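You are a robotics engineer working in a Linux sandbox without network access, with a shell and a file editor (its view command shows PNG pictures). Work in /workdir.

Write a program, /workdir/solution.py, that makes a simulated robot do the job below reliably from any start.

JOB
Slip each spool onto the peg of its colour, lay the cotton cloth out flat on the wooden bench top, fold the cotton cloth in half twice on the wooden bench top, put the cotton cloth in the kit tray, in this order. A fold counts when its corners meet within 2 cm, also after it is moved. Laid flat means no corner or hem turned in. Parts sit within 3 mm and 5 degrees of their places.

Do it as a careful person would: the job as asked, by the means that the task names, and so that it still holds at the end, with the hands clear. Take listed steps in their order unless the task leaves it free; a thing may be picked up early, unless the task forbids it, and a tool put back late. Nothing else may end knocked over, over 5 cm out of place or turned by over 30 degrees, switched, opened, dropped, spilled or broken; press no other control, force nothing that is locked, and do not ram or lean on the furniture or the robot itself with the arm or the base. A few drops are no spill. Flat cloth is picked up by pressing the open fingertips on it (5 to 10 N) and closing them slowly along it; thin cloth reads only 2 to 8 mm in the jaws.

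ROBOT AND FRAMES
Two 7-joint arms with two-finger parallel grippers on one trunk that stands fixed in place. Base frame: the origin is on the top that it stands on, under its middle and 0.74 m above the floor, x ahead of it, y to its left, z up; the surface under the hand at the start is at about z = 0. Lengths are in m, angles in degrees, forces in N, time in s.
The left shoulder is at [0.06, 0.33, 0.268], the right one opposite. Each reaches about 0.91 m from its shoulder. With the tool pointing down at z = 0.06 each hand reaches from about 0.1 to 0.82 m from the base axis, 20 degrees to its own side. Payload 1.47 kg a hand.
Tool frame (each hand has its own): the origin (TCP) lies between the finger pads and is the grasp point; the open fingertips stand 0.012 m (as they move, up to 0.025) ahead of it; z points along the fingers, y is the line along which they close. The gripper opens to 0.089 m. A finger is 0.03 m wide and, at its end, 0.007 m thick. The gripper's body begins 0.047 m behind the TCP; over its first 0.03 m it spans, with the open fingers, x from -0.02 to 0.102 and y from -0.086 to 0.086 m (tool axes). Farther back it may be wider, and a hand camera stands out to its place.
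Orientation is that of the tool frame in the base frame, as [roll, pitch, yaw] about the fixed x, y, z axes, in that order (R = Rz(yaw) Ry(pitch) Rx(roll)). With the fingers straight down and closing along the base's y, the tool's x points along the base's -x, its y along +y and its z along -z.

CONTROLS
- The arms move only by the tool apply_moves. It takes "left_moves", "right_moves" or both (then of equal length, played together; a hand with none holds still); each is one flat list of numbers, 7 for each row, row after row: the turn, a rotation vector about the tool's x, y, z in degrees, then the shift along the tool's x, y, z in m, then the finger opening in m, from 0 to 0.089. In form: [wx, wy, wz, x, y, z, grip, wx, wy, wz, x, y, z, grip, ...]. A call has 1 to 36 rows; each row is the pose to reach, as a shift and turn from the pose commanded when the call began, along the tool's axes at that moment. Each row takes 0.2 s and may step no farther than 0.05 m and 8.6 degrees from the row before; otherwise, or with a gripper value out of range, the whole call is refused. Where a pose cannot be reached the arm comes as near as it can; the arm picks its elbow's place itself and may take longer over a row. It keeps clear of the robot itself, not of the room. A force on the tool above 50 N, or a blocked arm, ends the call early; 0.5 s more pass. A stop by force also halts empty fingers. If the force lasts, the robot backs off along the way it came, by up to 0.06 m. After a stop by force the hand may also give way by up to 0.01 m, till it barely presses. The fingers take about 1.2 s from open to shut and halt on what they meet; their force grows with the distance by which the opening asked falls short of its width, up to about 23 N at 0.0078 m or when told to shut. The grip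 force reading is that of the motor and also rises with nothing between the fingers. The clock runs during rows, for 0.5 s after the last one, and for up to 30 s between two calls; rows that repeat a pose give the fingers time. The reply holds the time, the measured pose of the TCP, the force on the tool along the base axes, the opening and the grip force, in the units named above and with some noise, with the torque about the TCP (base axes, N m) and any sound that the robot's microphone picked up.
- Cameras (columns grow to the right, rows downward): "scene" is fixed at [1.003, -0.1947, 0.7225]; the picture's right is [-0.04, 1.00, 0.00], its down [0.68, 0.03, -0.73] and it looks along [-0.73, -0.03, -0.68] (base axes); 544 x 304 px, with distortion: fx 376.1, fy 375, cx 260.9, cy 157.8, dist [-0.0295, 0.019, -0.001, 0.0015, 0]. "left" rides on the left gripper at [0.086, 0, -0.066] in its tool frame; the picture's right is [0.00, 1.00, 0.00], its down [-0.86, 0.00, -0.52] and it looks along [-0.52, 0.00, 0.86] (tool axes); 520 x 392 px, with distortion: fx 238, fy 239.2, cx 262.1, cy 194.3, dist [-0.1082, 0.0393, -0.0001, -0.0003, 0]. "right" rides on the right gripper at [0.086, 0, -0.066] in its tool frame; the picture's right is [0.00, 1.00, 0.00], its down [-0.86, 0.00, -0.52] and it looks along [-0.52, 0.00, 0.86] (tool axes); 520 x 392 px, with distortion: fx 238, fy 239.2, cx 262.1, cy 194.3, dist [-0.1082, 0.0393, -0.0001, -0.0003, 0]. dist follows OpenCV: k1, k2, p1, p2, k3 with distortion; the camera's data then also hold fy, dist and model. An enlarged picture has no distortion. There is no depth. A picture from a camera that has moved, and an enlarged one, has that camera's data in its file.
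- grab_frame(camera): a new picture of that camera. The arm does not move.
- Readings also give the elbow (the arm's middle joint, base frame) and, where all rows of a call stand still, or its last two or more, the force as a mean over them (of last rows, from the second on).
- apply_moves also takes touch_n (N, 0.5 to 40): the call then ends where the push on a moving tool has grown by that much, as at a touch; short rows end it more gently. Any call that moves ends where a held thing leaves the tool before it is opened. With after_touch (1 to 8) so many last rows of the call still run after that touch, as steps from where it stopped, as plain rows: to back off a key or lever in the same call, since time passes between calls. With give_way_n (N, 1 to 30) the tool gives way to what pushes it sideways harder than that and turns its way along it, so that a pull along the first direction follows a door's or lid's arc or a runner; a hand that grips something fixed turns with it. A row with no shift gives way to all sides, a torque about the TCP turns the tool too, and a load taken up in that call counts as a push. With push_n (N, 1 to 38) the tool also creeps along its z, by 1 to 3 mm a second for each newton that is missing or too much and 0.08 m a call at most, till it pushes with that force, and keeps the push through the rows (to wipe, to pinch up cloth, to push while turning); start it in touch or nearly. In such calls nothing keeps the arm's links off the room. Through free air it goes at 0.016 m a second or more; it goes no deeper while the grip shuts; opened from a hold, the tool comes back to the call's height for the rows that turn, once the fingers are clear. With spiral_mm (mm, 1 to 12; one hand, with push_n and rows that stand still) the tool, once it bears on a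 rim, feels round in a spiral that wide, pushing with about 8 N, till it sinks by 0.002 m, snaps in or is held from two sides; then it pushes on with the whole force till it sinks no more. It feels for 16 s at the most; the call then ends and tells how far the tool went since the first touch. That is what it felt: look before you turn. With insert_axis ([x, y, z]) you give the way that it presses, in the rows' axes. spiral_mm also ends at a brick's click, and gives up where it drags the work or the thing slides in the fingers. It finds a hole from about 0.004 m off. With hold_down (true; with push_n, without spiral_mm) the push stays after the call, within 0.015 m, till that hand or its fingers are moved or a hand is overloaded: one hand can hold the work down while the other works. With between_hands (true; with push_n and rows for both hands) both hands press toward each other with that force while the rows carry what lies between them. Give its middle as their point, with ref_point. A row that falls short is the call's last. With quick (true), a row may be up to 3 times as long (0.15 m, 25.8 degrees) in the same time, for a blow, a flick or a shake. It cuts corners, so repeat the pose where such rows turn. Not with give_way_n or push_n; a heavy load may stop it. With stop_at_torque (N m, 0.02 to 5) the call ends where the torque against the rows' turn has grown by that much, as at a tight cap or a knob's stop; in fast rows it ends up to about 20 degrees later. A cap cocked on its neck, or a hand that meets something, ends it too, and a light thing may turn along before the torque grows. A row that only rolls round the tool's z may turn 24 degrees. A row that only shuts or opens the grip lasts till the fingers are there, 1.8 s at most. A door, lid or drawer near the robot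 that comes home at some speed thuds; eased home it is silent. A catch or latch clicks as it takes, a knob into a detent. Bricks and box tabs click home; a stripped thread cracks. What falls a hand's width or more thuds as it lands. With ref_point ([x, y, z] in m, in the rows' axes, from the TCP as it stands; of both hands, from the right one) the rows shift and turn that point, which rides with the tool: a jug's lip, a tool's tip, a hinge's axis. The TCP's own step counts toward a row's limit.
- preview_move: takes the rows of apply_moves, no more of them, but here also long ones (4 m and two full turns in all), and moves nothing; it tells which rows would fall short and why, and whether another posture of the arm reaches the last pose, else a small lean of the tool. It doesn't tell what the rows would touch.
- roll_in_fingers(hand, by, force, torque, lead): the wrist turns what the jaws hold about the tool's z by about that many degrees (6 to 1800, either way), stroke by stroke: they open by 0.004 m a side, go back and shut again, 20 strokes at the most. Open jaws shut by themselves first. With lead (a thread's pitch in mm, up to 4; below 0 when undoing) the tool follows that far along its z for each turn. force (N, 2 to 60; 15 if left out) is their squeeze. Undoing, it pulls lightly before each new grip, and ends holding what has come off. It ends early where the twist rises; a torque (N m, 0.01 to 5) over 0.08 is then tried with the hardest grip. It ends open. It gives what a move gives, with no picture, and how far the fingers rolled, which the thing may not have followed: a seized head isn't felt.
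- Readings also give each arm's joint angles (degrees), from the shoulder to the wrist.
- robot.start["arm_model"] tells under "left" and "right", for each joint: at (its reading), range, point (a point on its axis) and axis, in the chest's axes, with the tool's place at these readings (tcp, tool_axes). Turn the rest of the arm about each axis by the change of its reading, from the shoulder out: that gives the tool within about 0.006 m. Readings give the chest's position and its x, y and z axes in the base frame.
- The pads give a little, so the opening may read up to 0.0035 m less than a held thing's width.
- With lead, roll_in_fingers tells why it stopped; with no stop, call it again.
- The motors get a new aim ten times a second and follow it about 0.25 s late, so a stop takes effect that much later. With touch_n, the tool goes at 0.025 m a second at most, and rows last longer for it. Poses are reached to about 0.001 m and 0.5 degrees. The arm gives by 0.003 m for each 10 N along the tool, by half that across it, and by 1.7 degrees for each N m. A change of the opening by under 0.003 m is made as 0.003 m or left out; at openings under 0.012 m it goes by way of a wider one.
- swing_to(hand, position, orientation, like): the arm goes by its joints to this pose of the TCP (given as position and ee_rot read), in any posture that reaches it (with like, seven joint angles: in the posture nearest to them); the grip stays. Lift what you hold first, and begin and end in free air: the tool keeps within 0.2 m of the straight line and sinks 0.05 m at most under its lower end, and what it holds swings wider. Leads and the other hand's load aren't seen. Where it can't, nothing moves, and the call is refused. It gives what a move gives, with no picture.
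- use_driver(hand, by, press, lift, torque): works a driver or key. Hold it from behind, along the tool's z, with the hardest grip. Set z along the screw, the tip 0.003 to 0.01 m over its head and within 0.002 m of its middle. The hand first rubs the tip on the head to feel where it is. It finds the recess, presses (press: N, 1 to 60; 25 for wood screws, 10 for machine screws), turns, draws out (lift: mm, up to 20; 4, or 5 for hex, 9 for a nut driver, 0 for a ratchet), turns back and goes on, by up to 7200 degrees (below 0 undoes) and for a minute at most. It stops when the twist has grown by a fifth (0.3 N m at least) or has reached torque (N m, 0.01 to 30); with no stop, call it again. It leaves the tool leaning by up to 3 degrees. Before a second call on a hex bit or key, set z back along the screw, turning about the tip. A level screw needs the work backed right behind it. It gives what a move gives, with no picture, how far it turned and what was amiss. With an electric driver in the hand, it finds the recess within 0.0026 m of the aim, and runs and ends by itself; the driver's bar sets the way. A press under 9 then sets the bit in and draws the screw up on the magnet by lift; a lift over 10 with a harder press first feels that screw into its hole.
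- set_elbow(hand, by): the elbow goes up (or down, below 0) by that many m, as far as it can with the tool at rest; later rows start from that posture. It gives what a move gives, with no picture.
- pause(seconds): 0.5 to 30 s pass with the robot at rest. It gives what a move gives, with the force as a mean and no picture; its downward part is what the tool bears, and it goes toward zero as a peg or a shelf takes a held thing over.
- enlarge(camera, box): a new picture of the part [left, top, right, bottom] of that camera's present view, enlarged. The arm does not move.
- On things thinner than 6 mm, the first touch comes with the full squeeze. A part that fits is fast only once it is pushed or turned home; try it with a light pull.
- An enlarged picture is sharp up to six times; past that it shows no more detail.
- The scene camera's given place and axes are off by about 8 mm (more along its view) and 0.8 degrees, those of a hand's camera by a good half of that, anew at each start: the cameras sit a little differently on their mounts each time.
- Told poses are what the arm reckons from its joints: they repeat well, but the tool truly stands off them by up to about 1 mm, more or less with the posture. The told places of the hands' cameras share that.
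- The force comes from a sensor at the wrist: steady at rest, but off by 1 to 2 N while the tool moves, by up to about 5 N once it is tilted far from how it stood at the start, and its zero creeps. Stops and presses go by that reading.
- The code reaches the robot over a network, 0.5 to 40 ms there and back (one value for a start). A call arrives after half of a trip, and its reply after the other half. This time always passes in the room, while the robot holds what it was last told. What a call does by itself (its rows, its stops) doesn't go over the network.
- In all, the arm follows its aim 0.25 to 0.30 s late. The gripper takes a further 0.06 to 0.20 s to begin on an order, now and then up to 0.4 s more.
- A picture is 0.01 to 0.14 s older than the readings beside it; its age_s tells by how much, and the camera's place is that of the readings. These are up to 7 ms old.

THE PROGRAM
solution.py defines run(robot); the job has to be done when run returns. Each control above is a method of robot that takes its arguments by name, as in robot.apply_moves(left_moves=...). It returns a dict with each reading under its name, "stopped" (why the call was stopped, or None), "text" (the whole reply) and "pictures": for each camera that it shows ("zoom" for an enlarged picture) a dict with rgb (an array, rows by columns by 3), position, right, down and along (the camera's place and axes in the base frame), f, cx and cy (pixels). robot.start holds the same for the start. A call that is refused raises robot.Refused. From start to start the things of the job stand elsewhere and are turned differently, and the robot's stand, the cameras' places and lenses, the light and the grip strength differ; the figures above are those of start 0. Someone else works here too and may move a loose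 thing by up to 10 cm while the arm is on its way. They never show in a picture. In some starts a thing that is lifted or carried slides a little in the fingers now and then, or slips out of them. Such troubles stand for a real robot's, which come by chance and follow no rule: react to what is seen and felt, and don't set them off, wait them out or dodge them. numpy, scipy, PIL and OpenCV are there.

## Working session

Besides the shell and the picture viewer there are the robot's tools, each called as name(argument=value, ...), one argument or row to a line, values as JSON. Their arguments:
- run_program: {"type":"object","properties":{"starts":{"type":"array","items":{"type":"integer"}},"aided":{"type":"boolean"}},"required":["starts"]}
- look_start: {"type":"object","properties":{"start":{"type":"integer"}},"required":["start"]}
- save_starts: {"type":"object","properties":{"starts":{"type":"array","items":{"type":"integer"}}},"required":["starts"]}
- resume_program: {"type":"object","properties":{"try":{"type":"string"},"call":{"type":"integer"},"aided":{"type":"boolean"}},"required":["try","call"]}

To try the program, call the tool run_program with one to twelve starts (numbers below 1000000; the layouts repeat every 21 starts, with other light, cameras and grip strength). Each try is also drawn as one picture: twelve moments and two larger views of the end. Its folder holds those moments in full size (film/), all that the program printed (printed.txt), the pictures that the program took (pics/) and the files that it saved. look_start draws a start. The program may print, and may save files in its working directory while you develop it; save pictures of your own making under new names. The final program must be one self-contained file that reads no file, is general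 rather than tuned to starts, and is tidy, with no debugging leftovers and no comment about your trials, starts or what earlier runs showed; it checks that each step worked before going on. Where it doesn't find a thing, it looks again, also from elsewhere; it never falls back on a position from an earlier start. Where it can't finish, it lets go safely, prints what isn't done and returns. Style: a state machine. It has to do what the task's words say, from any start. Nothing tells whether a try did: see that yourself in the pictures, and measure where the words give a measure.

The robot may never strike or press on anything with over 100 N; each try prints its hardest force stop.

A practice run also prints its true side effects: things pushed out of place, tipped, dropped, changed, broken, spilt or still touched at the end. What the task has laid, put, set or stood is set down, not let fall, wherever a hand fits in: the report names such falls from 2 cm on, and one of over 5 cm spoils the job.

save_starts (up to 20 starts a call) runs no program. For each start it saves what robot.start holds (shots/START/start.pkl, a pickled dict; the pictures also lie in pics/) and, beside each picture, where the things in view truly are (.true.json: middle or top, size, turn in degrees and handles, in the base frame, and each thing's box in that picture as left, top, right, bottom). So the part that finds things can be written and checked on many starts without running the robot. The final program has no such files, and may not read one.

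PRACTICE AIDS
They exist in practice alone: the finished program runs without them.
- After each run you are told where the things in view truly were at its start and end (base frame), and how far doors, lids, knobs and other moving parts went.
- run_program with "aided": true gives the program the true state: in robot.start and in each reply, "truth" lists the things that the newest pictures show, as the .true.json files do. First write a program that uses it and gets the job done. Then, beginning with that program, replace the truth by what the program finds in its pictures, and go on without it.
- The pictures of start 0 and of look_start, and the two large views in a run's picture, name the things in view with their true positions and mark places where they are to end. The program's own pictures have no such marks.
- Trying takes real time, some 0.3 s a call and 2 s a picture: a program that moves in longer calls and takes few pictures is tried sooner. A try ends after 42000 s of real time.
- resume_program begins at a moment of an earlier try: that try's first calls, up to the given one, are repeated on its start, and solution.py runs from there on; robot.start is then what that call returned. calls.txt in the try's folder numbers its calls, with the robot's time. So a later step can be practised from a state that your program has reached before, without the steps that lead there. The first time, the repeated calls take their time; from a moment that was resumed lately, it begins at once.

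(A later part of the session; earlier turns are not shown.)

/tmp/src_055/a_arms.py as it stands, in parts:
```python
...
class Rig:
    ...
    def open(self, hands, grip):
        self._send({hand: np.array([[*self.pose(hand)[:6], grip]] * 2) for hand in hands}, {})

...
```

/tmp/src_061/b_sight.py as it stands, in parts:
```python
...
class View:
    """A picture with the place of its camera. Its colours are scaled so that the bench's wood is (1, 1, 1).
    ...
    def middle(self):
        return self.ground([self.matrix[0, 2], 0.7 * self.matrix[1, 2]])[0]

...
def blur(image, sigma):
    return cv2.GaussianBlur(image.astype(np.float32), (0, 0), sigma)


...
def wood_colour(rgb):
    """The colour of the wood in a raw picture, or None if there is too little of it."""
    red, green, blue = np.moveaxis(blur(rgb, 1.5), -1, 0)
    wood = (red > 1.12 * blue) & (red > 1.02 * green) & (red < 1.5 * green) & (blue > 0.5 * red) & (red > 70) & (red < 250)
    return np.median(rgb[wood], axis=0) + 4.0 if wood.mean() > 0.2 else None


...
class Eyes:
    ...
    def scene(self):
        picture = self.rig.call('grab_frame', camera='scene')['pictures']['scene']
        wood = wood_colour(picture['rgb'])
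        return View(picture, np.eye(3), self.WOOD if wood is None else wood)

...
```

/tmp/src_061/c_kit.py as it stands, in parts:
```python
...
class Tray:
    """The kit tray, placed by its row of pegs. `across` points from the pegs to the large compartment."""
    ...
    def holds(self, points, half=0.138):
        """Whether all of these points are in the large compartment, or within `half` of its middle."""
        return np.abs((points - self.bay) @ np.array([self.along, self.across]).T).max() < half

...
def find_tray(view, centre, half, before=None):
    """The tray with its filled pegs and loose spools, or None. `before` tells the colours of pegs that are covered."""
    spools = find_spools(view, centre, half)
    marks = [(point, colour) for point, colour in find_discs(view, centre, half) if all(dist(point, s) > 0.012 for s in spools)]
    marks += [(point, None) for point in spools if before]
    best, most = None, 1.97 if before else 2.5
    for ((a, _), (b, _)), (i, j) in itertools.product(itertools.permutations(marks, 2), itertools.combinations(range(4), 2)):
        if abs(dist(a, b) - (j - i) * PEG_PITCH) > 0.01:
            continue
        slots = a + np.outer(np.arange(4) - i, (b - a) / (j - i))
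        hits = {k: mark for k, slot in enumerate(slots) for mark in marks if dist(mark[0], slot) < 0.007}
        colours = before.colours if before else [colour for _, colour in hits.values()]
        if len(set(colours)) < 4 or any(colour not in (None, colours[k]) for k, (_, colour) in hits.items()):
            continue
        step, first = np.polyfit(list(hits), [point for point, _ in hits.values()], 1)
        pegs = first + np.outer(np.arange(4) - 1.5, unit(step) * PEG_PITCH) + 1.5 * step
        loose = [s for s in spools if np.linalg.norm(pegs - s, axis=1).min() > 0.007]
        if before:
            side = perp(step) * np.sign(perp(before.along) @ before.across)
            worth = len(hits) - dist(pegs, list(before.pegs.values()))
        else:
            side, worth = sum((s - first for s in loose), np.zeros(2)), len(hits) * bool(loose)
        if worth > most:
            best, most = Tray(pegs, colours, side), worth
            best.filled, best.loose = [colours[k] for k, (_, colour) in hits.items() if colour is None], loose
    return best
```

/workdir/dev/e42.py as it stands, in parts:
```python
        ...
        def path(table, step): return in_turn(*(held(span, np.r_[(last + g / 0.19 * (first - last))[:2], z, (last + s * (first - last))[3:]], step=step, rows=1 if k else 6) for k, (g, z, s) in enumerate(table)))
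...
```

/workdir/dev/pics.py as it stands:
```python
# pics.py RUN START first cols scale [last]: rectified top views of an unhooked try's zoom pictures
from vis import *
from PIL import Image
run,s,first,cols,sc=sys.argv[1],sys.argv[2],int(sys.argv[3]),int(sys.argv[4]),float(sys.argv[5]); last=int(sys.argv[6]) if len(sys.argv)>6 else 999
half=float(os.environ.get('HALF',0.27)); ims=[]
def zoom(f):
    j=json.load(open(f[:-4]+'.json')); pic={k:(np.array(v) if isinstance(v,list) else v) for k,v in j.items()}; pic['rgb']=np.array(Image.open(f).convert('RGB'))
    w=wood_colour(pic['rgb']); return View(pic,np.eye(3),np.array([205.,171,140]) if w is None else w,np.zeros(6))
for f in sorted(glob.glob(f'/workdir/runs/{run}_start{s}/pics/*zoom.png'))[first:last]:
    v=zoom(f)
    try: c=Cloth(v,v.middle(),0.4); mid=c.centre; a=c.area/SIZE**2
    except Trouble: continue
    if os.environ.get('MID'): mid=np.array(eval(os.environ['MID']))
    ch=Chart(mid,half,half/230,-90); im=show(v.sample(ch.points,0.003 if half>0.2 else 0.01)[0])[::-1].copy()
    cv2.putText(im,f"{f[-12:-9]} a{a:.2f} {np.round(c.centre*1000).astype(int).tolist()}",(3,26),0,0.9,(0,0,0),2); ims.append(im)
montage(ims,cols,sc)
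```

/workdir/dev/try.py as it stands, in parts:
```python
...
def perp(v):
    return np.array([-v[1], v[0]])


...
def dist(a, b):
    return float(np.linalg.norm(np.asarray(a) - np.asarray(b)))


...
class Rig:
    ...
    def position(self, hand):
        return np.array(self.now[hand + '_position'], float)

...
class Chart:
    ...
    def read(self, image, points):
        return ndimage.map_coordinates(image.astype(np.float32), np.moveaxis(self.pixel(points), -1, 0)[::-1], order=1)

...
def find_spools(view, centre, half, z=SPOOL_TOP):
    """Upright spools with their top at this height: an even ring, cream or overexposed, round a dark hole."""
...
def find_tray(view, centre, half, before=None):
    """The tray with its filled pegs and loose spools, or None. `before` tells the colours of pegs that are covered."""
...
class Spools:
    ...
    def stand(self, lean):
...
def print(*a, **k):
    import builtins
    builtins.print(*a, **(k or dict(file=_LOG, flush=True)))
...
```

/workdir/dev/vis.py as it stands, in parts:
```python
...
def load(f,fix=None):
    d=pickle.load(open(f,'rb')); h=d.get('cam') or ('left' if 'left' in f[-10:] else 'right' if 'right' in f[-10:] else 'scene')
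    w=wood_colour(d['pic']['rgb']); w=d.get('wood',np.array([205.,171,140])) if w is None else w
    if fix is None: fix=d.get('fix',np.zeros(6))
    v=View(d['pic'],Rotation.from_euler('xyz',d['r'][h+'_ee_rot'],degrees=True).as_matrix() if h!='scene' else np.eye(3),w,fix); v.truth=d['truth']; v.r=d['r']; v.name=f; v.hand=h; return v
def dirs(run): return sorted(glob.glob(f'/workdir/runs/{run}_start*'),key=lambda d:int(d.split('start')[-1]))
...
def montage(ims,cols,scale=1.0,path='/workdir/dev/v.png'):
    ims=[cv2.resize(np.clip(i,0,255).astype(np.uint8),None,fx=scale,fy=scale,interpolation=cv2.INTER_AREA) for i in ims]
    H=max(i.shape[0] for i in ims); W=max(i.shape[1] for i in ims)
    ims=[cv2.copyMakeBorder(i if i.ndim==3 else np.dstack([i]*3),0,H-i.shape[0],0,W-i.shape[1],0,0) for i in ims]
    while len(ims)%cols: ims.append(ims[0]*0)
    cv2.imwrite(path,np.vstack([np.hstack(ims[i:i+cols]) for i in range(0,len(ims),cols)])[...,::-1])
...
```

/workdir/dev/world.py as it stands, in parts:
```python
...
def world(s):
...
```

View /workdir/dev/v1.png

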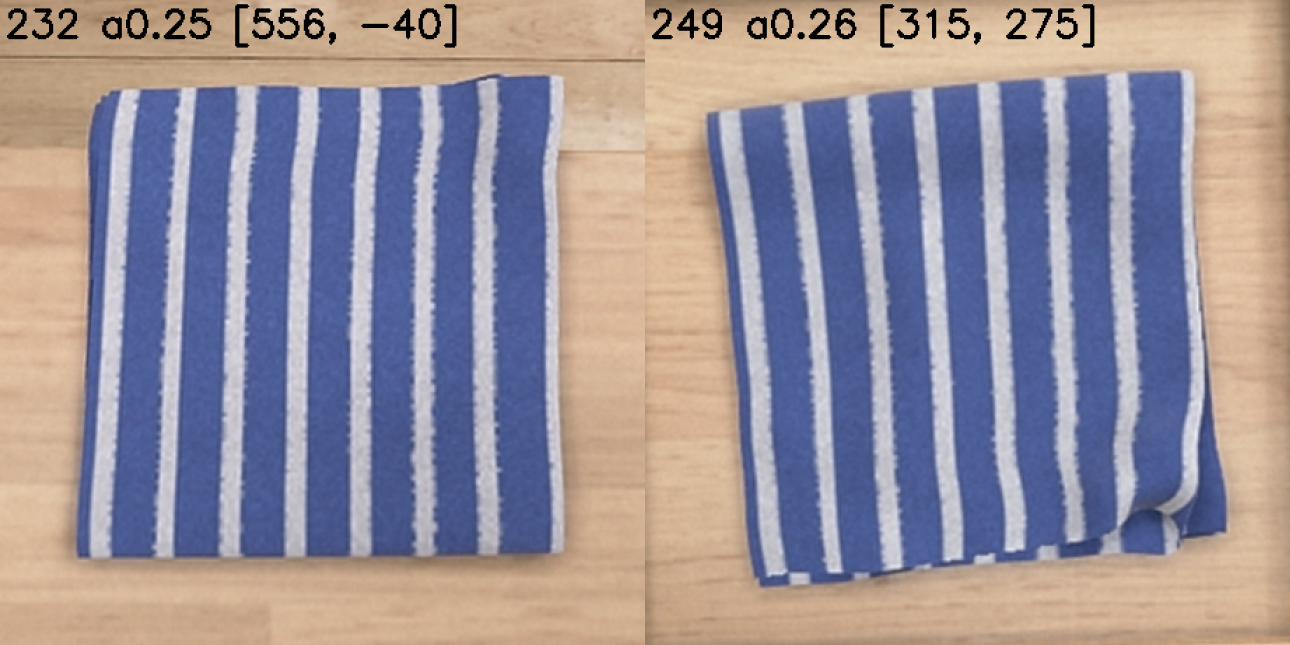

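View /workdir/dev/v.png

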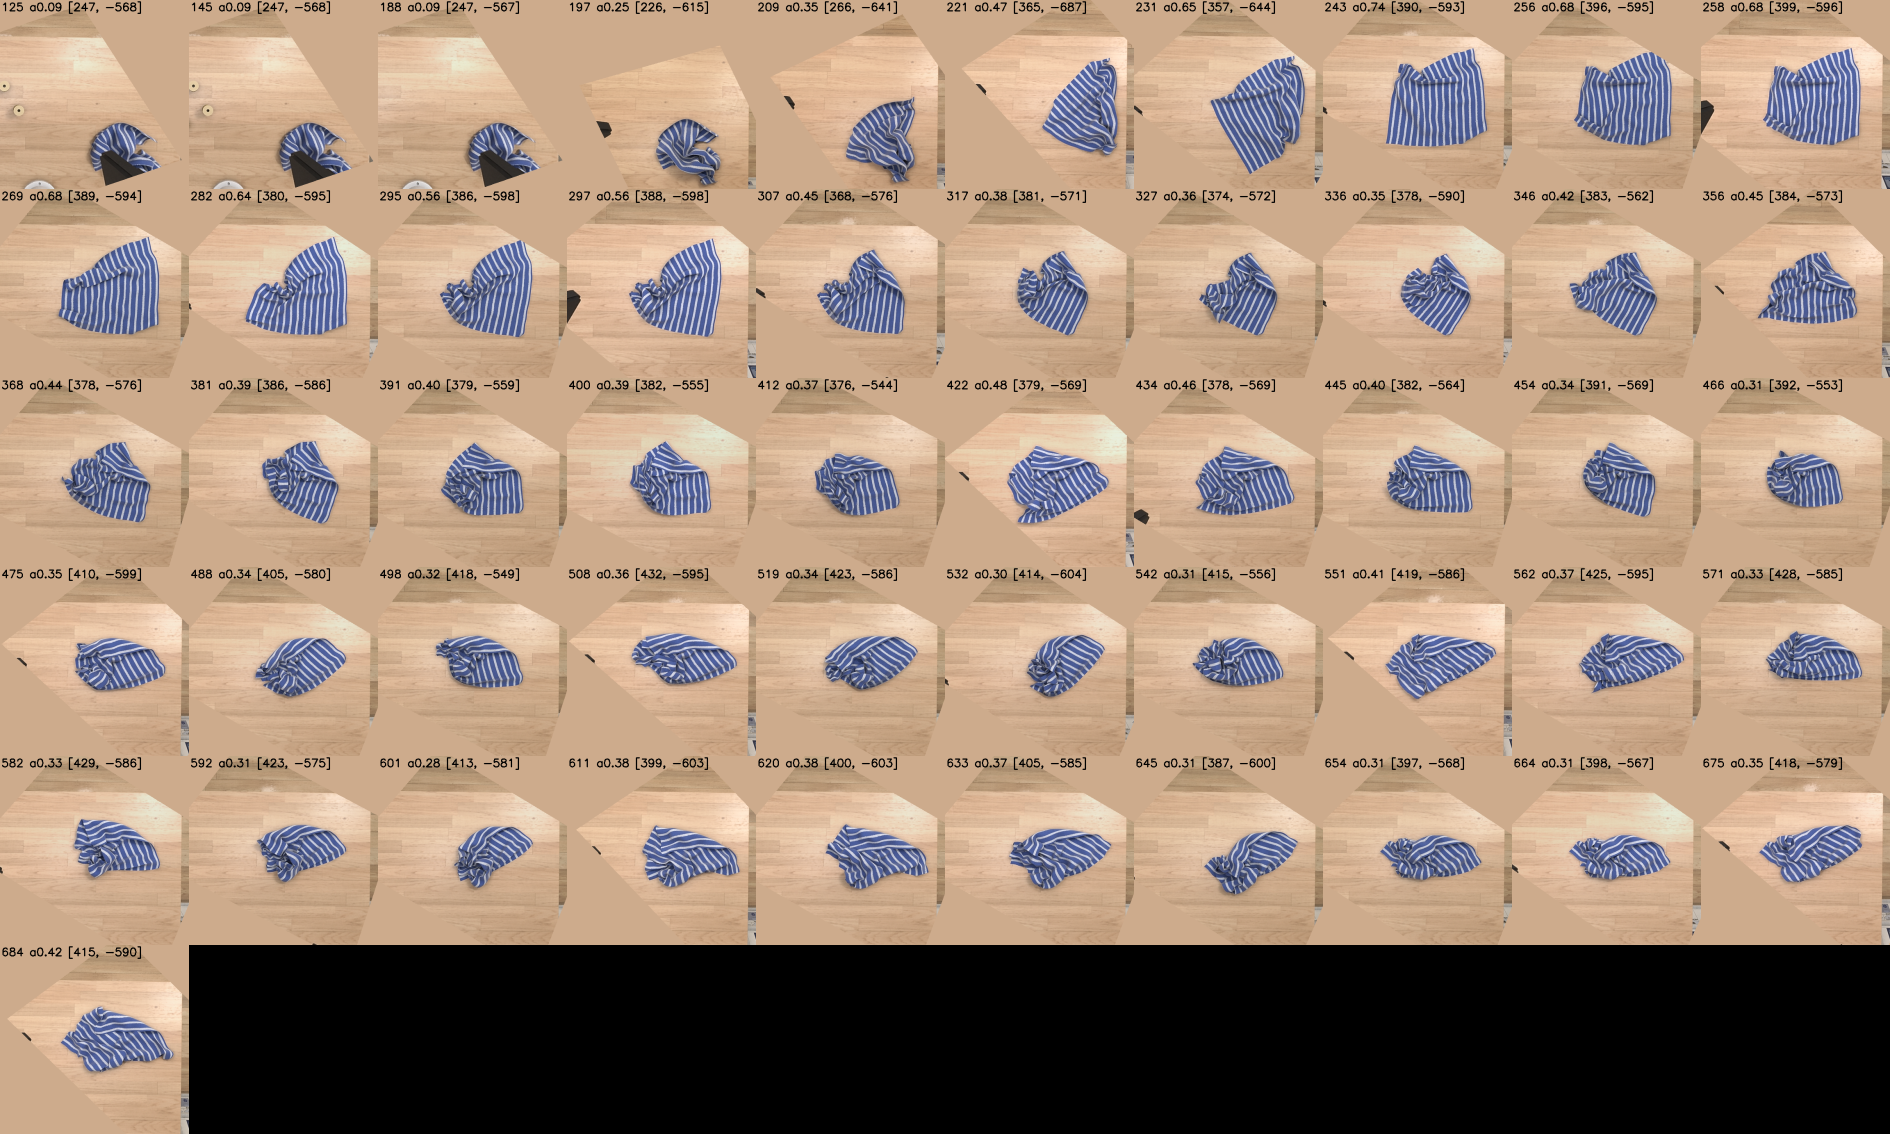

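```bash
cd /workdir; ls runs/062_start420/pics | grep png | tr '\n' ' ' | cut -c1-1300; cat runs/062_start420/printed.txt; python3 - <<'E'
import cv2,glob,numpy as np
fs=[f for f in sorted(glob.glob('runs/062_start420/pics/*.png')) if 'scene' not in f][2:]
ims=[]
for f in fs[:30]:
    i=cv2.imread(f); i=cv2.resize(i,(310,int(310*i.shape[0]/i.shape[1]))); i=cv2.copyMakeBorder(i[:240],0,max(240-i.shape[0],0),0,0,0); cv2.putText(i,f.split('/')[-1][:-4],(4,18),0,0.6,(0,0,0),2); ims.append(i)
cv2.imwrite('dev/v.png',np.vstack([np.hstack(ims[k:k+6]) for k in range(0,30,6)]))
E
grep -h "SURVEY\|FRONT\|LAY_BY (True" runs/052_start189/log.txt runs/049_start168/log.txt | cut -c1-220
```

```text
000_left.png 000_right.png 000_scene.png 004_left.png 005_right.png 009_left.png 010_right.png 013_left.png 014_right.png 017_left.png 018_right.png 021_zoom.png 025_zoom.png 042_zoom.png 045_zoom.png 051_zoom.png 061_zoom.png 065_left.png 066_right.png 070_left.png 071_right.png 074_left.png 075_right.png 079_zoom.png 097_zoom.png 101_zoom.png 125_zoom.png 129_zoom.png 145_zoom.png 147_zoom.png 153_zoom.png 161_zoom.png 166_zoom.png 174_zoom.png 179_zoom.png 188_zoom.png 197_zoom.png 198_left.png 209_zoom.png 210_left.png 221_zoom.png 222_left.png 231_zoom.png 232_left.png 243_zoom.png 244_left.png 256_zoom.png 258_zoom.png 259_left.png 269_zoom.png 270_left.png 282_zoom.png 283_left.png 295_zoom.png 297_zoom.png 298_left.png 307_zoom.png 308_left.png 317_zoom.png 318_left.png 327_zoom.png 328_left.png 336_zoom.png 337_left.png 346_zoom.png 347_left.png 356_zoom.png 357_left.png 368_zoom.png 369_left.png 381_zoom.png 382_left.png 391_zoom.png 392_left.png 400_zoom.png 401_left.png 412_zoom.png 413_left.png 422_zoom.png 423_left.png 434_zoom.png 435_left.png 445_zoom.png 446_left.png 454_zoom.png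 455_left.png 466_zoom.png 467_left.png 475_zoom.png 476_left.png 488_zoom.png 489_left.png 498_zoom.png 499_left.png 508_zoom.png 509_left.png 519_zoom.png 520_left.png 532_zoom.png 533_
spread: no safe path
Not done: cloth laid quite flat, cloth folded twice, cloth in the tray
SURVEY front 619 right -821 tray [438, 22] cloth [206, -631] {'left': ([-3, 2, 1], [0.41, 0.63, 1.25]), 'right': ([0, 1, 0], [0.45, 0.05, -0.07])}
FRONT 0.6189
LAY_BY (True, 180, [([302, -360], '#0:1.7'), ([129, -523], '#0:1.7')], [469, -375])
LAY_BY (True, 0, [([538, -187], 'fresh0:1.6'), ([506, -428], 'fresh0:1.6')], [469, -375])
LAY_BY (True, 180, [([553, -229], '#0:1.7'), ([430, -431], '#0:1.7')], [469, -375])
LAY_BY (True, 180, [([435, -288], '#1:1.6'), ([362, -495], '#1:1.6')], [469, -375])
LAY_BY (True, 0, [([598, -238], '#1:2.3'), ([488, -518], '#1:2.3')], [469, -375])
SURVEY front 617 right -819 tray [445, 30] cloth [206, -631] {'left': ([6, 4, -1], [0.16, 0.11, 0.24]), 'right': ([-6, 0, 4], [-0.17, -0.33, 0.03])}
FRONT 0.619
LAY_BY (True, 180, [([322, -358], '#4:1.6'), ([119, -533], '#4:1.6')], [469, -375])
LAY_BY (True, 0, [([532, -259], 'fresh0:2.8'), ([507, -478], 'fresh0:2.8')], [469, -375])
LAY_BY (True, 180, [([507, -188], '#0:1.6'), ([404, -378], '#0:1.6')], [469, -375])
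LAY_BY (True, 0, [([258, -239], '#0:3.5'), ([580, -254], '#0:3.5')], [469, -375])
```

View /workdir/dev/v.png

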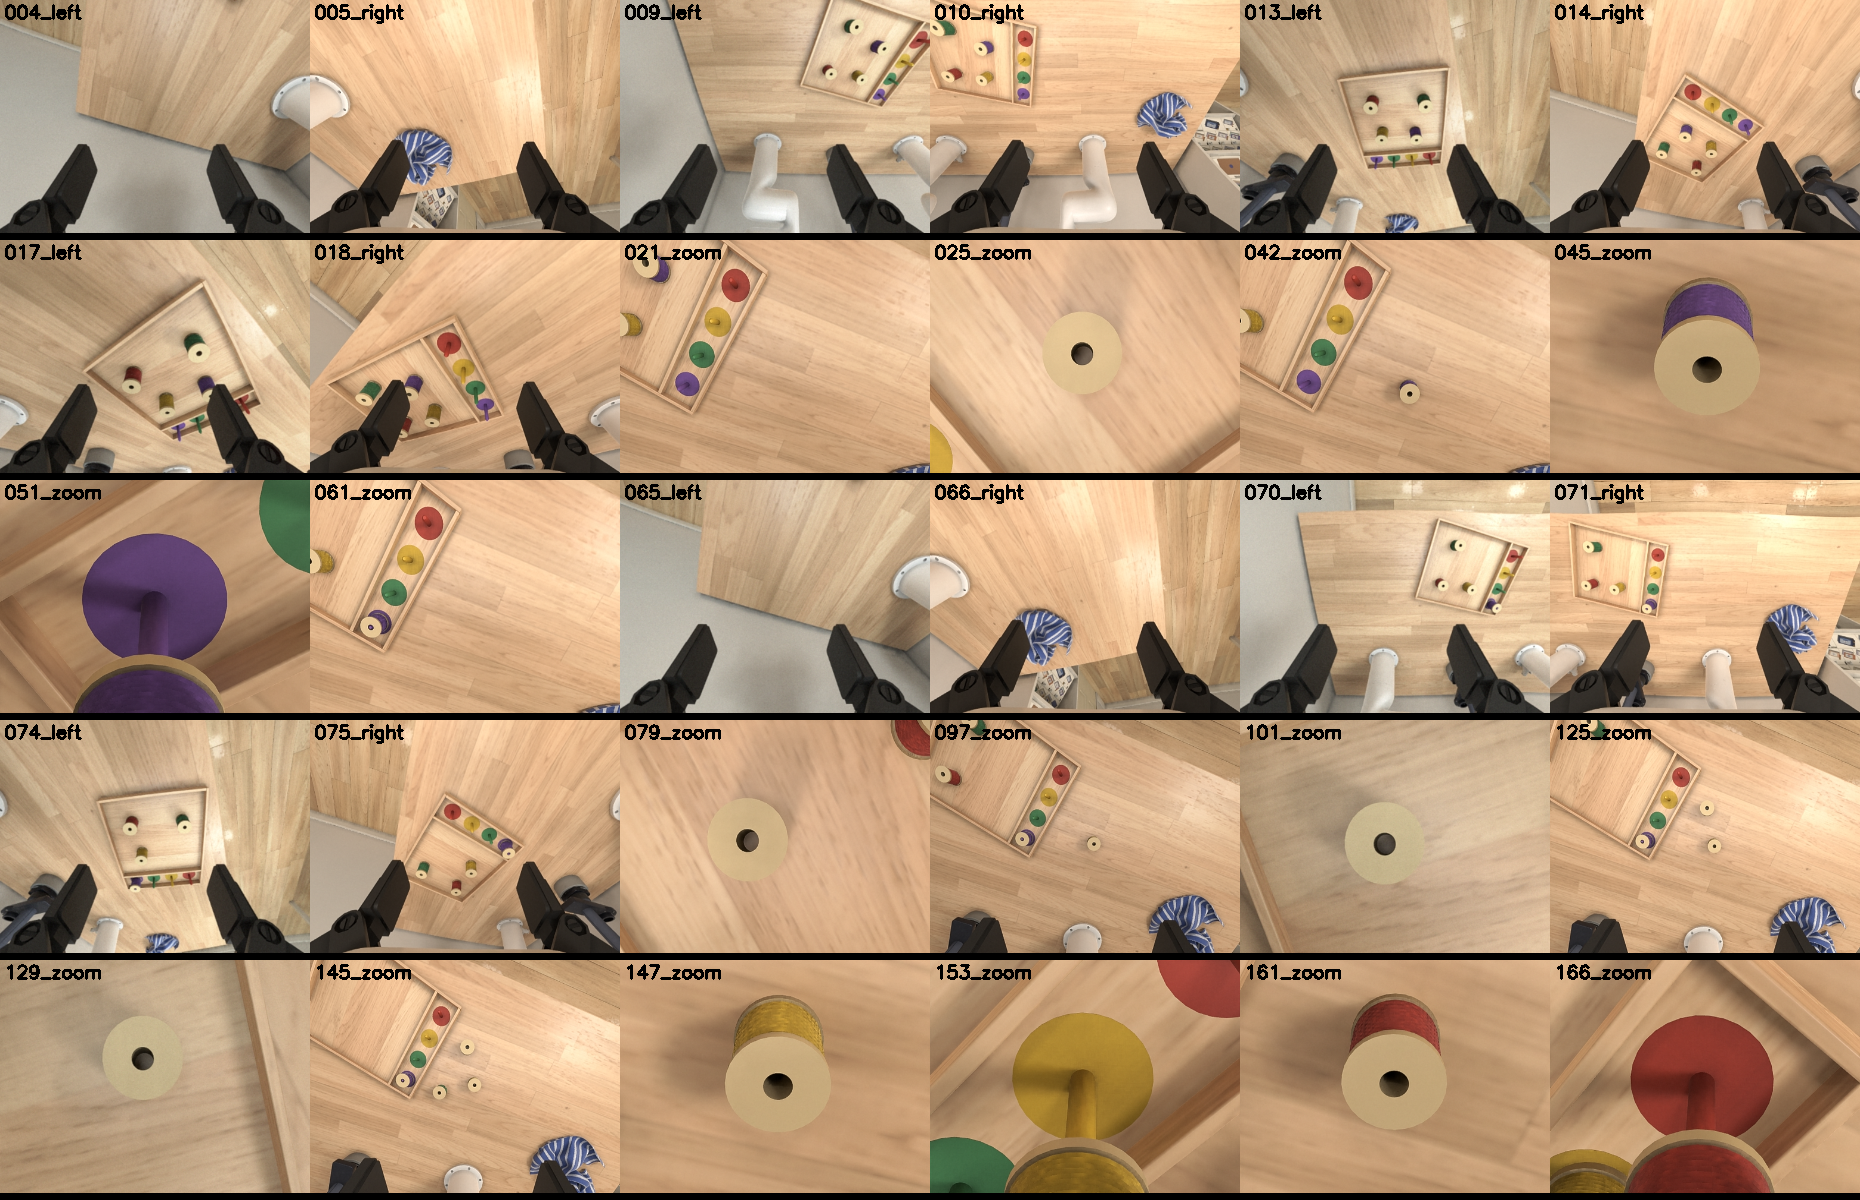

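```bash
cd /workdir/dev; sed -n 1,140p ../src/b_sight.py; cat > /tmp/flip.py <<'E'
import sys; sys.path.insert(0,'/workdir/dev')
from vis import *
from PIL import Image
def pic(f):
    j=json.load(open(f[:-4]+'.json')); p={k:(np.array(v) if isinstance(v,list) else v) for k,v in j.items()}; p['rgb']=np.array(Image.open(f).convert('RGB')); return p
for f in sorted(glob.glob('/workdir/runs/062_start420/pics/0[01]*_[lr]*.png'))[2:]:
    p=pic(f); w=wood_colour(p['rgb']); v=View(p,np.eye(3),np.array([205.,171,140]) if w is None else w,np.zeros(6))
    t=find_tray(v,v.middle(),0.35)
    print(f[-13:],round(v.position[2],3),'spools',[np.round(s,3).tolist() for s in find_spools(v,v.middle(),0.35)],t and (t.row,t.bay))
E
python3 /tmp/flip.py
```

```text
# ---------------------------------------------------------------- pictures

class View:
    """A picture with the place of its camera. Its colours are scaled so that the bench's wood is (1, 1, 1).

    `fix` is the mounting error of the camera: a shift and a rotation vector in the frame of the tool.
    """

    def __init__(self, picture, tool, wood, fix=np.zeros(6)):
        self.picture, self.tool, self.wood = picture, tool, wood
        self.rgb = ((picture['rgb'] + 4.0) / wood).astype(np.float32)
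        turn = tool @ Rotation.from_rotvec(fix[3:]).as_matrix() @ tool.T
        self.position = np.array(picture['position']) + tool @ fix[:3]
        self.axes = turn @ np.array([picture['right'], picture['down'], picture['along']], float).T
        self.matrix = np.array([[picture['f'], 0, picture['cx']], [0, picture.get('fy', picture['f']), picture['cy']], [0, 0, 1.0]])
        self.lens = np.array(picture.get('dist', np.zeros(5)), float)

    def placed(self, position, axes):
        other = copy.copy(self)
        other.position, other.axes = position, axes
        return other

    def refixed(self, fix):
        plain = np.array([self.picture[k] for k in ('right', 'down', 'along')], float).T
        return self.placed(self.picture['position'] + self.tool @ fix[:3],
                           self.tool @ Rotation.from_rotvec(fix[3:]).as_matrix() @ self.tool.T @ plain)

    def project(self, points):
        seen = (np.asarray(points, float) - self.position) @ self.axes
        flat = seen[..., :2] / np.maximum(seen[..., 2:], 1e-3)
        x, y = np.moveaxis(np.clip(flat, -2, 2), -1, 0)
        k1, k2, p1, p2, k3 = self.lens
        r2 = x * x + y * y
        gain = 1 + r2 * (k1 + r2 * (k2 + r2 * k3))
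        bent = np.stack([x * gain + 2 * p1 * x * y + p2 * (r2 + 2 * x * x), y * gain + p1 * (r2 + 2 * y * y) + 2 * p2 * x * y], -1)
        return bent * self.matrix.diagonal()[:2] + self.matrix[:2, 2]

    def ground(self, pixels):
        flat = cv2.undistortPoints(np.asarray(pixels, float).reshape(-1, 1, 2), self.matrix, self.lens)[:, 0]
        rays = np.c_[flat, np.ones(len(flat))] @ self.axes.T
        return self.position[:2] - rays[:, :2] * self.position[2] / np.minimum(rays[:, 2:], -1e-3)

    def middle(self):
        return self.ground([self.matrix[0, 2], 0.7 * self.matrix[1, 2]])[0]

    def sample(self, places, z):
        """The colours at these places (rows by columns by 2) and heights, and which of them are in the picture."""
        pixels = self.project(np.dstack([places, np.broadcast_to(z, places.shape[:2])])).astype(np.float32)
        inside = np.all((pixels > 2) & (pixels < np.array(self.rgb.shape[1::-1]) - 3), axis=-1)
        rgb = cv2.remap(self.rgb, pixels[..., 0], pixels[..., 1], cv2.INTER_CUBIC)
        return np.where(inside[..., None], np.maximum(rgb, 0.02), np.float32(1)), inside


class Chart:
    """A raster over the bench: columns run along `heading`, rows along the direction 90 degrees to its left."""

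    def __init__(self, centre, half, step, heading=0.0):
        self.centre, self.step = np.array(centre[:2], float), step
        self.axes = np.array([towards(heading), towards(heading + 90)])
        self.middle = np.round(np.broadcast_to(half, 2) / step)
        columns, rows = np.meshgrid(*(np.arange(2 * m + 1) for m in self.middle))
        self.points = self.place(np.stack([columns, rows], -1))

    def place(self, pixels):
        return self.centre + (np.asarray(pixels) - self.middle) * self.step @ self.axes

    def pixel(self, points):
        return (np.asarray(points) - self.centre) @ self.axes.T / self.step + self.middle

    def read(self, image, points):
        return ndimage.map_coordinates(image.astype(np.float32), np.moveaxis(self.pixel(points), -1, 0)[::-1], order=1)

    def _mean(self, image, reach, inside):
        span = np.arange(-int(reach / self.step), int(reach / self.step) + 1) * self.step
        kernel = inside(np.dstack(np.meshgrid(span, span)))
        return cv2.filter2D(image.astype(np.float32), -1, kernel / kernel.sum())

    def ring_mean(self, image, inner, outer):
        return self._mean(image, outer, lambda off: np.abs(2 * np.linalg.norm(off, axis=-1) - inner - outer) <= outer - inner)

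    def band_mean(self, image, heading, inner, outer, half):
        """The mean over two bands across this heading, one ahead and one behind."""
        along = self.axes @ towards(heading)
        return self._mean(image, np.hypot(outer, half),
                          lambda off: (np.abs(2 * np.abs(off @ along) - inner - outer) <= outer - inner) & (np.abs(off @ perp(along)) <= half))

    def peaks(self, score, least, apart):
        best = (score > least) & (score == ndimage.maximum_filter(score, 2 * int(apart / self.step) + 1))
        found = []
        for point in self.points[best][np.argsort(-score[best])]:
            if all(dist(point, other) > apart for other in found):
                found.append(point)
        return found


def blur(image, sigma):
    return cv2.GaussianBlur(image.astype(np.float32), (0, 0), sigma)


def disc(radius):
    return cv2.getStructuringElement(cv2.MORPH_ELLIPSE, (2 * int(radius) + 1,) * 2)


def opened(mask, radius):
    return cv2.morphologyEx(mask.astype(np.uint8), cv2.MORPH_OPEN, disc(radius)) > 0


def closed(mask, radius):
    return cv2.morphologyEx(mask.astype(np.uint8), cv2.MORPH_CLOSE, disc(radius)) > 0


def tint(rgb):
    return np.log(rgb[..., ::2] / rgb[..., 1:2])


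def off_tint(rgb, wanted):
    return np.linalg.norm(tint(rgb) - wanted, axis=-1)


def is_wood(rgb, view):
    """Wood is told by its tint; where it is overexposed, by being still yellowish."""
    red, green, blue = np.moveaxis(rgb * view.wood, -1, 0)
    return (off_tint(rgb, (0, 0)) < 0.17) & (rgb[..., 1] > 0.4) | (red > 250) & (green > 200) & (green > 1.03 * blue)


def wood_colour(rgb):
    """The colour of the wood in a raw picture, or None if there is too little of it."""
    red, green, blue = np.moveaxis(blur(rgb, 1.5), -1, 0)
    wood = (red > 1.12 * blue) & (red > 1.02 * green) & (red < 1.5 * green) & (blue > 0.5 * red) & (red > 70) & (red < 250)
    return np.median(rgb[wood], axis=0) + 4.0 if wood.mean() > 0.2 else None


def wood_grain(chart, view):
    """The fine pattern of the wood as seen on the bench's plane, and where there is wood."""
    rgb, inside = view.sample(chart.points, 0.0)
    wood = cv2.erode((inside & is_wood(blur(rgb, 1), view)).astype(np.uint8), disc(2)).astype(np.float32)
    light = np.log(rgb[..., 1:].mean(-1))
    grain = (blur(light, 0.8) - blur(light * wood, 4) / (blur(wood, 4) + 1e-6)) * wood
/004_left.png 0.345 spools [] None
005_right.png 0.347 spools [] None
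/009_left.png 0.459 spools [[0.483, -0.0], [0.531, 0.091], [0.393, 0.033], [0.407, 0.132]] None
010_right.png 0.461 spools [[0.482, -0.007], [0.393, 0.027], [0.123, -0.492]] (array([ 0.412, -0.099]), array([ 0.372, -0.253]))
/013_left.png 0.345 spools [[0.522, 0.093], [0.383, 0.034], [0.474, 0.002], [0.397, 0.134]] (array([ 0.404, -0.09 ]), array([0.442, 0.064]))
014_right.png 0.346 spools [[0.481, -0.007], [0.53, 0.084], [0.391, 0.027], [0.406, 0.127]] (array([ 0.41, -0.1 ]), array([0.45 , 0.054]))
/017_left.png 0.235 spools [[0.525, 0.092], [0.387, 0.033], [0.4, 0.133]] None
018_right.png 0.236 spools [[0.532, 0.084], [0.392, 0.029]] (array([ 0.411, -0.098]), array([0.451, 0.055]))
```

```bash
cd /workdir; python3 - <<'E'
p='src/c_kit.py'; s=open(p).read()
s=s.replace("""            side, worth = sum((s - first for s in loose), np.zeros(2)), len(hits) * bool(loose)
""","""            votes = sum(way * Tray(pegs, colours, way * perp(step)).holds(spot) for way in (1, -1) for spot in loose)
            side, worth = votes * perp(step), len(hits) * (abs(votes) >= 2)
""")
s=s.replace('''    """The tray with its filled pegs and loose spools, or None. `before` tells the colours of pegs that are covered."""''','''    """The tray with its filled pegs and loose spools, or None.

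    `before` tells the colours of pegs that are covered. Without it, the large compartment is on the side where the loose spools stand.
    """''')
open(p,'w').write(s)
E
python3 /tmp/flip.py | cut -c1-20,100-
cat > /tmp/flip2.py <<'E'
import os; os.environ['OMP_NUM_THREADS']=os.environ['OPENBLAS_NUM_THREADS']='1'
import sys; sys.path.insert(0,'/workdir/dev')
from vis import *
from PIL import Image
from world import world
cv2.setNumThreads(1)
def pic(f):
    j=json.load(open(f[:-4]+'.json')); p={k:(np.array(v) if isinstance(v,list) else v) for k,v in j.items()}; p['rgb']=np.array(Image.open(f).convert('RGB')); return p
for run in sys.argv[1:]:
  for d in dirs(run):
    n=int(d.split('start')[-1]); w0=world(n%21); fs=[f for f in sorted(glob.glob(d+'/pics/*_[lr]*.png')) if '/000' not in f][:8]; V=[]
    for f in fs:
        p=pic(f); w=wood_colour(p['rgb']); V.append(View(p,np.eye(3),np.array([205.,171,140]) if w is None else w,np.zeros(6)))
    out=''
    for v in sorted(V,key=lambda v:-v.position[2])[:4]:
        t=find_tray(v,v.middle(),0.35); out+='-' if t is None else 'o' if dist(t.centre,w0['tray'])<0.03 else 'X'
    print(f'{run}_{n}:{out}',end=' ',flush=True)
E
(python3 /tmp/flip2.py 044 049 052 > /tmp/f1 & python3 /tmp/flip2.py 057 061 062 > /tmp/f2; wait); cat /tmp/f1 /tmp/f2; cd dev; HALF=0.27 python3 pics.py 062 417 10 8 0.42
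```

```text
/004_left.png 0.345 
005_right.png 0.347 
/009_left.png 0.459 
010_right.png 0.461 9]), array([0.452, 0.055]))
/013_left.png 0.345 [ 0.404, -0.09 ]), array([0.442, 0.064]))
014_right.png 0.346 [ 0.41, -0.1 ]), array([0.45 , 0.054]))
/017_left.png 0.235 
018_right.png 0.236  0.055]))
044_63:o-o- 044_101:-o-- 044_134:-o-- 044_135:-o-- 044_136:-o-- 044_137:-o-- 044_139:-o-- 044_141:-o-- 044_142:-o-- 044_143:-o-- 044_144:-o-- 044_147:o--o 049_152:-o-- 049_155:o--- 049_156:-o-- 049_157:-o-- 049_158:-o-- 049_160:-o-- 049_162:-o-- 049_163:o--o 049_164:-o-- 049_165:---- 049_168:o-o- 049_171:-o-- 052_172:-o-- 052_174:-o-- 052_175:-o-- 052_177:o--- 052_178:-o-- 052_180:-o-- 052_181:-o-- 052_183:-o-- 052_184:-o-- 052_186:---- 052_187:-o-- 052_189:o-o- 057_190:-o-- 057_191:-o-o 057_192:-o-- 057_193:-o-- 057_194:-o-- 057_195:-o-- 057_196:-o-- 057_197:-o-- 057_198:o--- 057_199:-o-- 057_200:-o-- 057_201:-o-- 061_400:o--- 061_401:-o-- 061_402:-o-- 061_403:-o-- 061_404:-o-- 061_405:-o-- 061_406:-o-- 061_407:-o-- 061_408:o--- 061_409:-o-- 061_410:-o-- 061_411:-o-o 062_412:-o-- 062_413:-o-o 062_414:-o-- 062_415:-o-- 062_416:-o-- 062_417:-o-- 062_418:-o-- 062_419:-o-- 062_420:o--o 062_421:-o-- 062_422:-o-- 062_432:-o-- 
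```

View /workdir/dev/v.png

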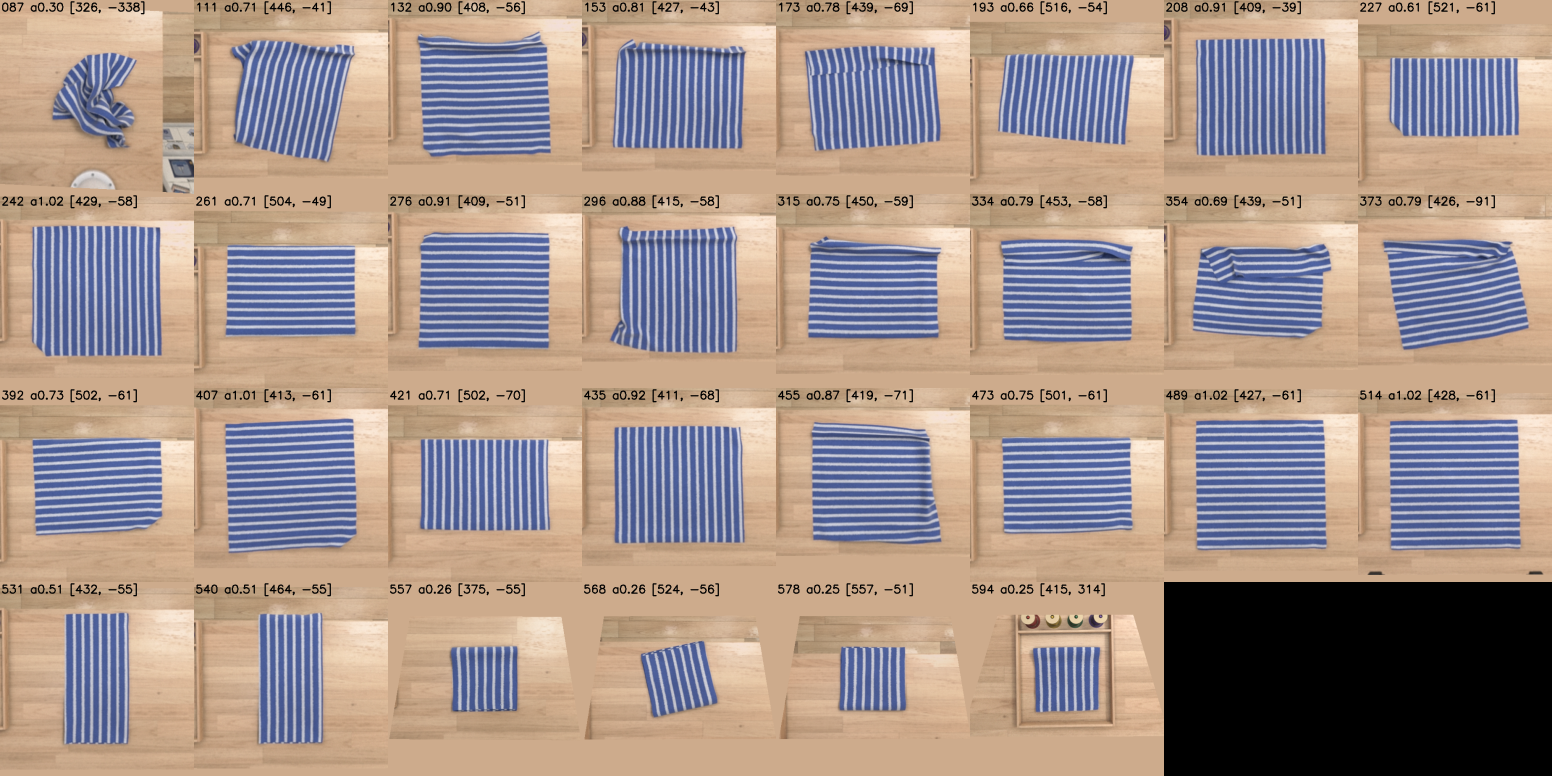

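```bash
cd /workdir; sed -n 186,241p src/b_sight.py; cat > /tmp/sc.py <<'E'
import sys; sys.path.insert(0,'/workdir/dev')
from vis import *
from PIL import Image
ims=[]
for f in sorted(glob.glob(f'/workdir/runs/{sys.argv[1]}/pics/*scene.png'))[:int(sys.argv[2])]:
    rgb=np.array(Image.open(f).convert('RGB')); r,g,b=np.moveaxis(blur(rgb+4.0,1),-1,0); w=wood_colour(rgb); w=np.array([205.,171,140]) if w is None else w
    m=(b>1.12*r)&(b>1.06*g)|(b>0.95*r)&(g/w[1]<0.8)
    o=rgb.copy(); o[m]=(0.4*o[m]+[0,150,0]).clip(0,255)
    cv2.putText(rgb,f[-13:-10],(3,16),0,0.6,(255,0,0),2); ims+= [rgb,o]
montage(ims,4,0.85)
E
python3 /tmp/sc.py 062_start417 10; cat runs/062_start417/pics/000_scene.json
```

```text
        for scale in (0.2 * reach, 0.05 * reach):
            fix = optimize.least_squares(misfit, fix, loss='cauchy', f_scale=scale, x_scale=0.01, ftol=1e-5).x
    agreeing = np.sum(np.abs(misfit(fix)).reshape(-1, 2).max(1) < 0.4)
    return fix if len(views) >= 3 and agreeing > 60 and np.abs(fix).max() < 0.04 else None


def bench_edges(views, chart):
    """The front and the right edge of the bench: beyond them, the wood of the floor shifts from view to view."""
    alike, power = 0.0, 0.0
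    for own in views.values():
        for (a, in_a), (b, in_b) in itertools.combinations([wood_grain(chart, view) for view in own], 2):
            alike, power = alike + a * b, power + (a * a + b * b) / 2 * (in_a & in_b)
    vote = np.where(power > 0, blur(alike, 2) / (blur(power, 2) + 1e-9) - 0.4, -0.02)
    within = vote[::-1].cumsum(0).cumsum(1)[::-1]
    return chart.points.reshape(-1, 2)[within.argmax()] + [-0.011, 0.015]


class Eyes:
    """The two hand cameras and the fixed one."""
    WOOD = np.array([205.0, 171.0, 140.0])

    def __init__(self, rig):
        self.rig = rig
        self.fix = {hand: np.zeros(6) for hand in HANDS}
        self.wood, self.mount = {}, {}

    def _view(self, hand, picture):
        wood = wood_colour(picture['rgb'])
        if wood is not None:
            self.wood[hand] = wood
        return View(picture, self.rig.axes(hand), self.wood.get(hand, self.WOOD), self.fix[hand])

    def scene(self):
        picture = self.rig.call('grab_frame', camera='scene')['pictures']['scene']
        wood = wood_colour(picture['rgb'])
        return View(picture, np.eye(3), self.WOOD if wood is None else wood)

    def wide(self, hand):
        view = self._view(hand, self.rig.call('grab_frame', camera=hand)['pictures'][hand])
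        plain = view.refixed(np.zeros(6))
        self.mount[hand] = plain.placed(view.tool.T @ (plain.position - self.rig.position(hand)), view.tool.T @ plain.axes)
        return view

    def close(self, hand, centre, half, heights=(0.0,)):
        """An enlarged picture of what lies within `half` of this place."""
        mount, tool = self.mount[hand], self.rig.axes(hand)
        camera = mount.placed(self.rig.position(hand) + tool @ mount.position, tool @ mount.axes)
        pixels = camera.project([[*(centre[:2] + half * towards(a)), z] for a in range(0, 360, 30) for z in heights])
        frame = np.array(mount.rgb.shape[1::-1])
        size = frame * np.clip((np.ptp(pixels, axis=0) / frame).max(), 0.17, 1.0)
        corner = np.clip((pixels.min(0) + pixels.max(0) - size) / 2, 0, frame - size)
        if size[0] > 0.85 * frame[0]:
            return self.wide(hand)
        box = [int(v) for v in (*corner, *(corner + size))]
        return self._view(hand, self.rig.call('enlarge', camera=hand, box=box)['pictures']['zoom'])
{"position": [0.9806, -0.7641, 0.9429], "right": [0.6738, 0.7389, 0.0], "down": [0.4596, -0.419, -0.7831], "along": [-0.5786, 0.5276, -0.6219], "f": 407.6, "cx": 260.9, "cy": 157.8, "fy": 406.4, "dist": [-0.0295, 0.019, -0.001, 0.0015, 0], "model": "radial", "age_s": 0.048}
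```

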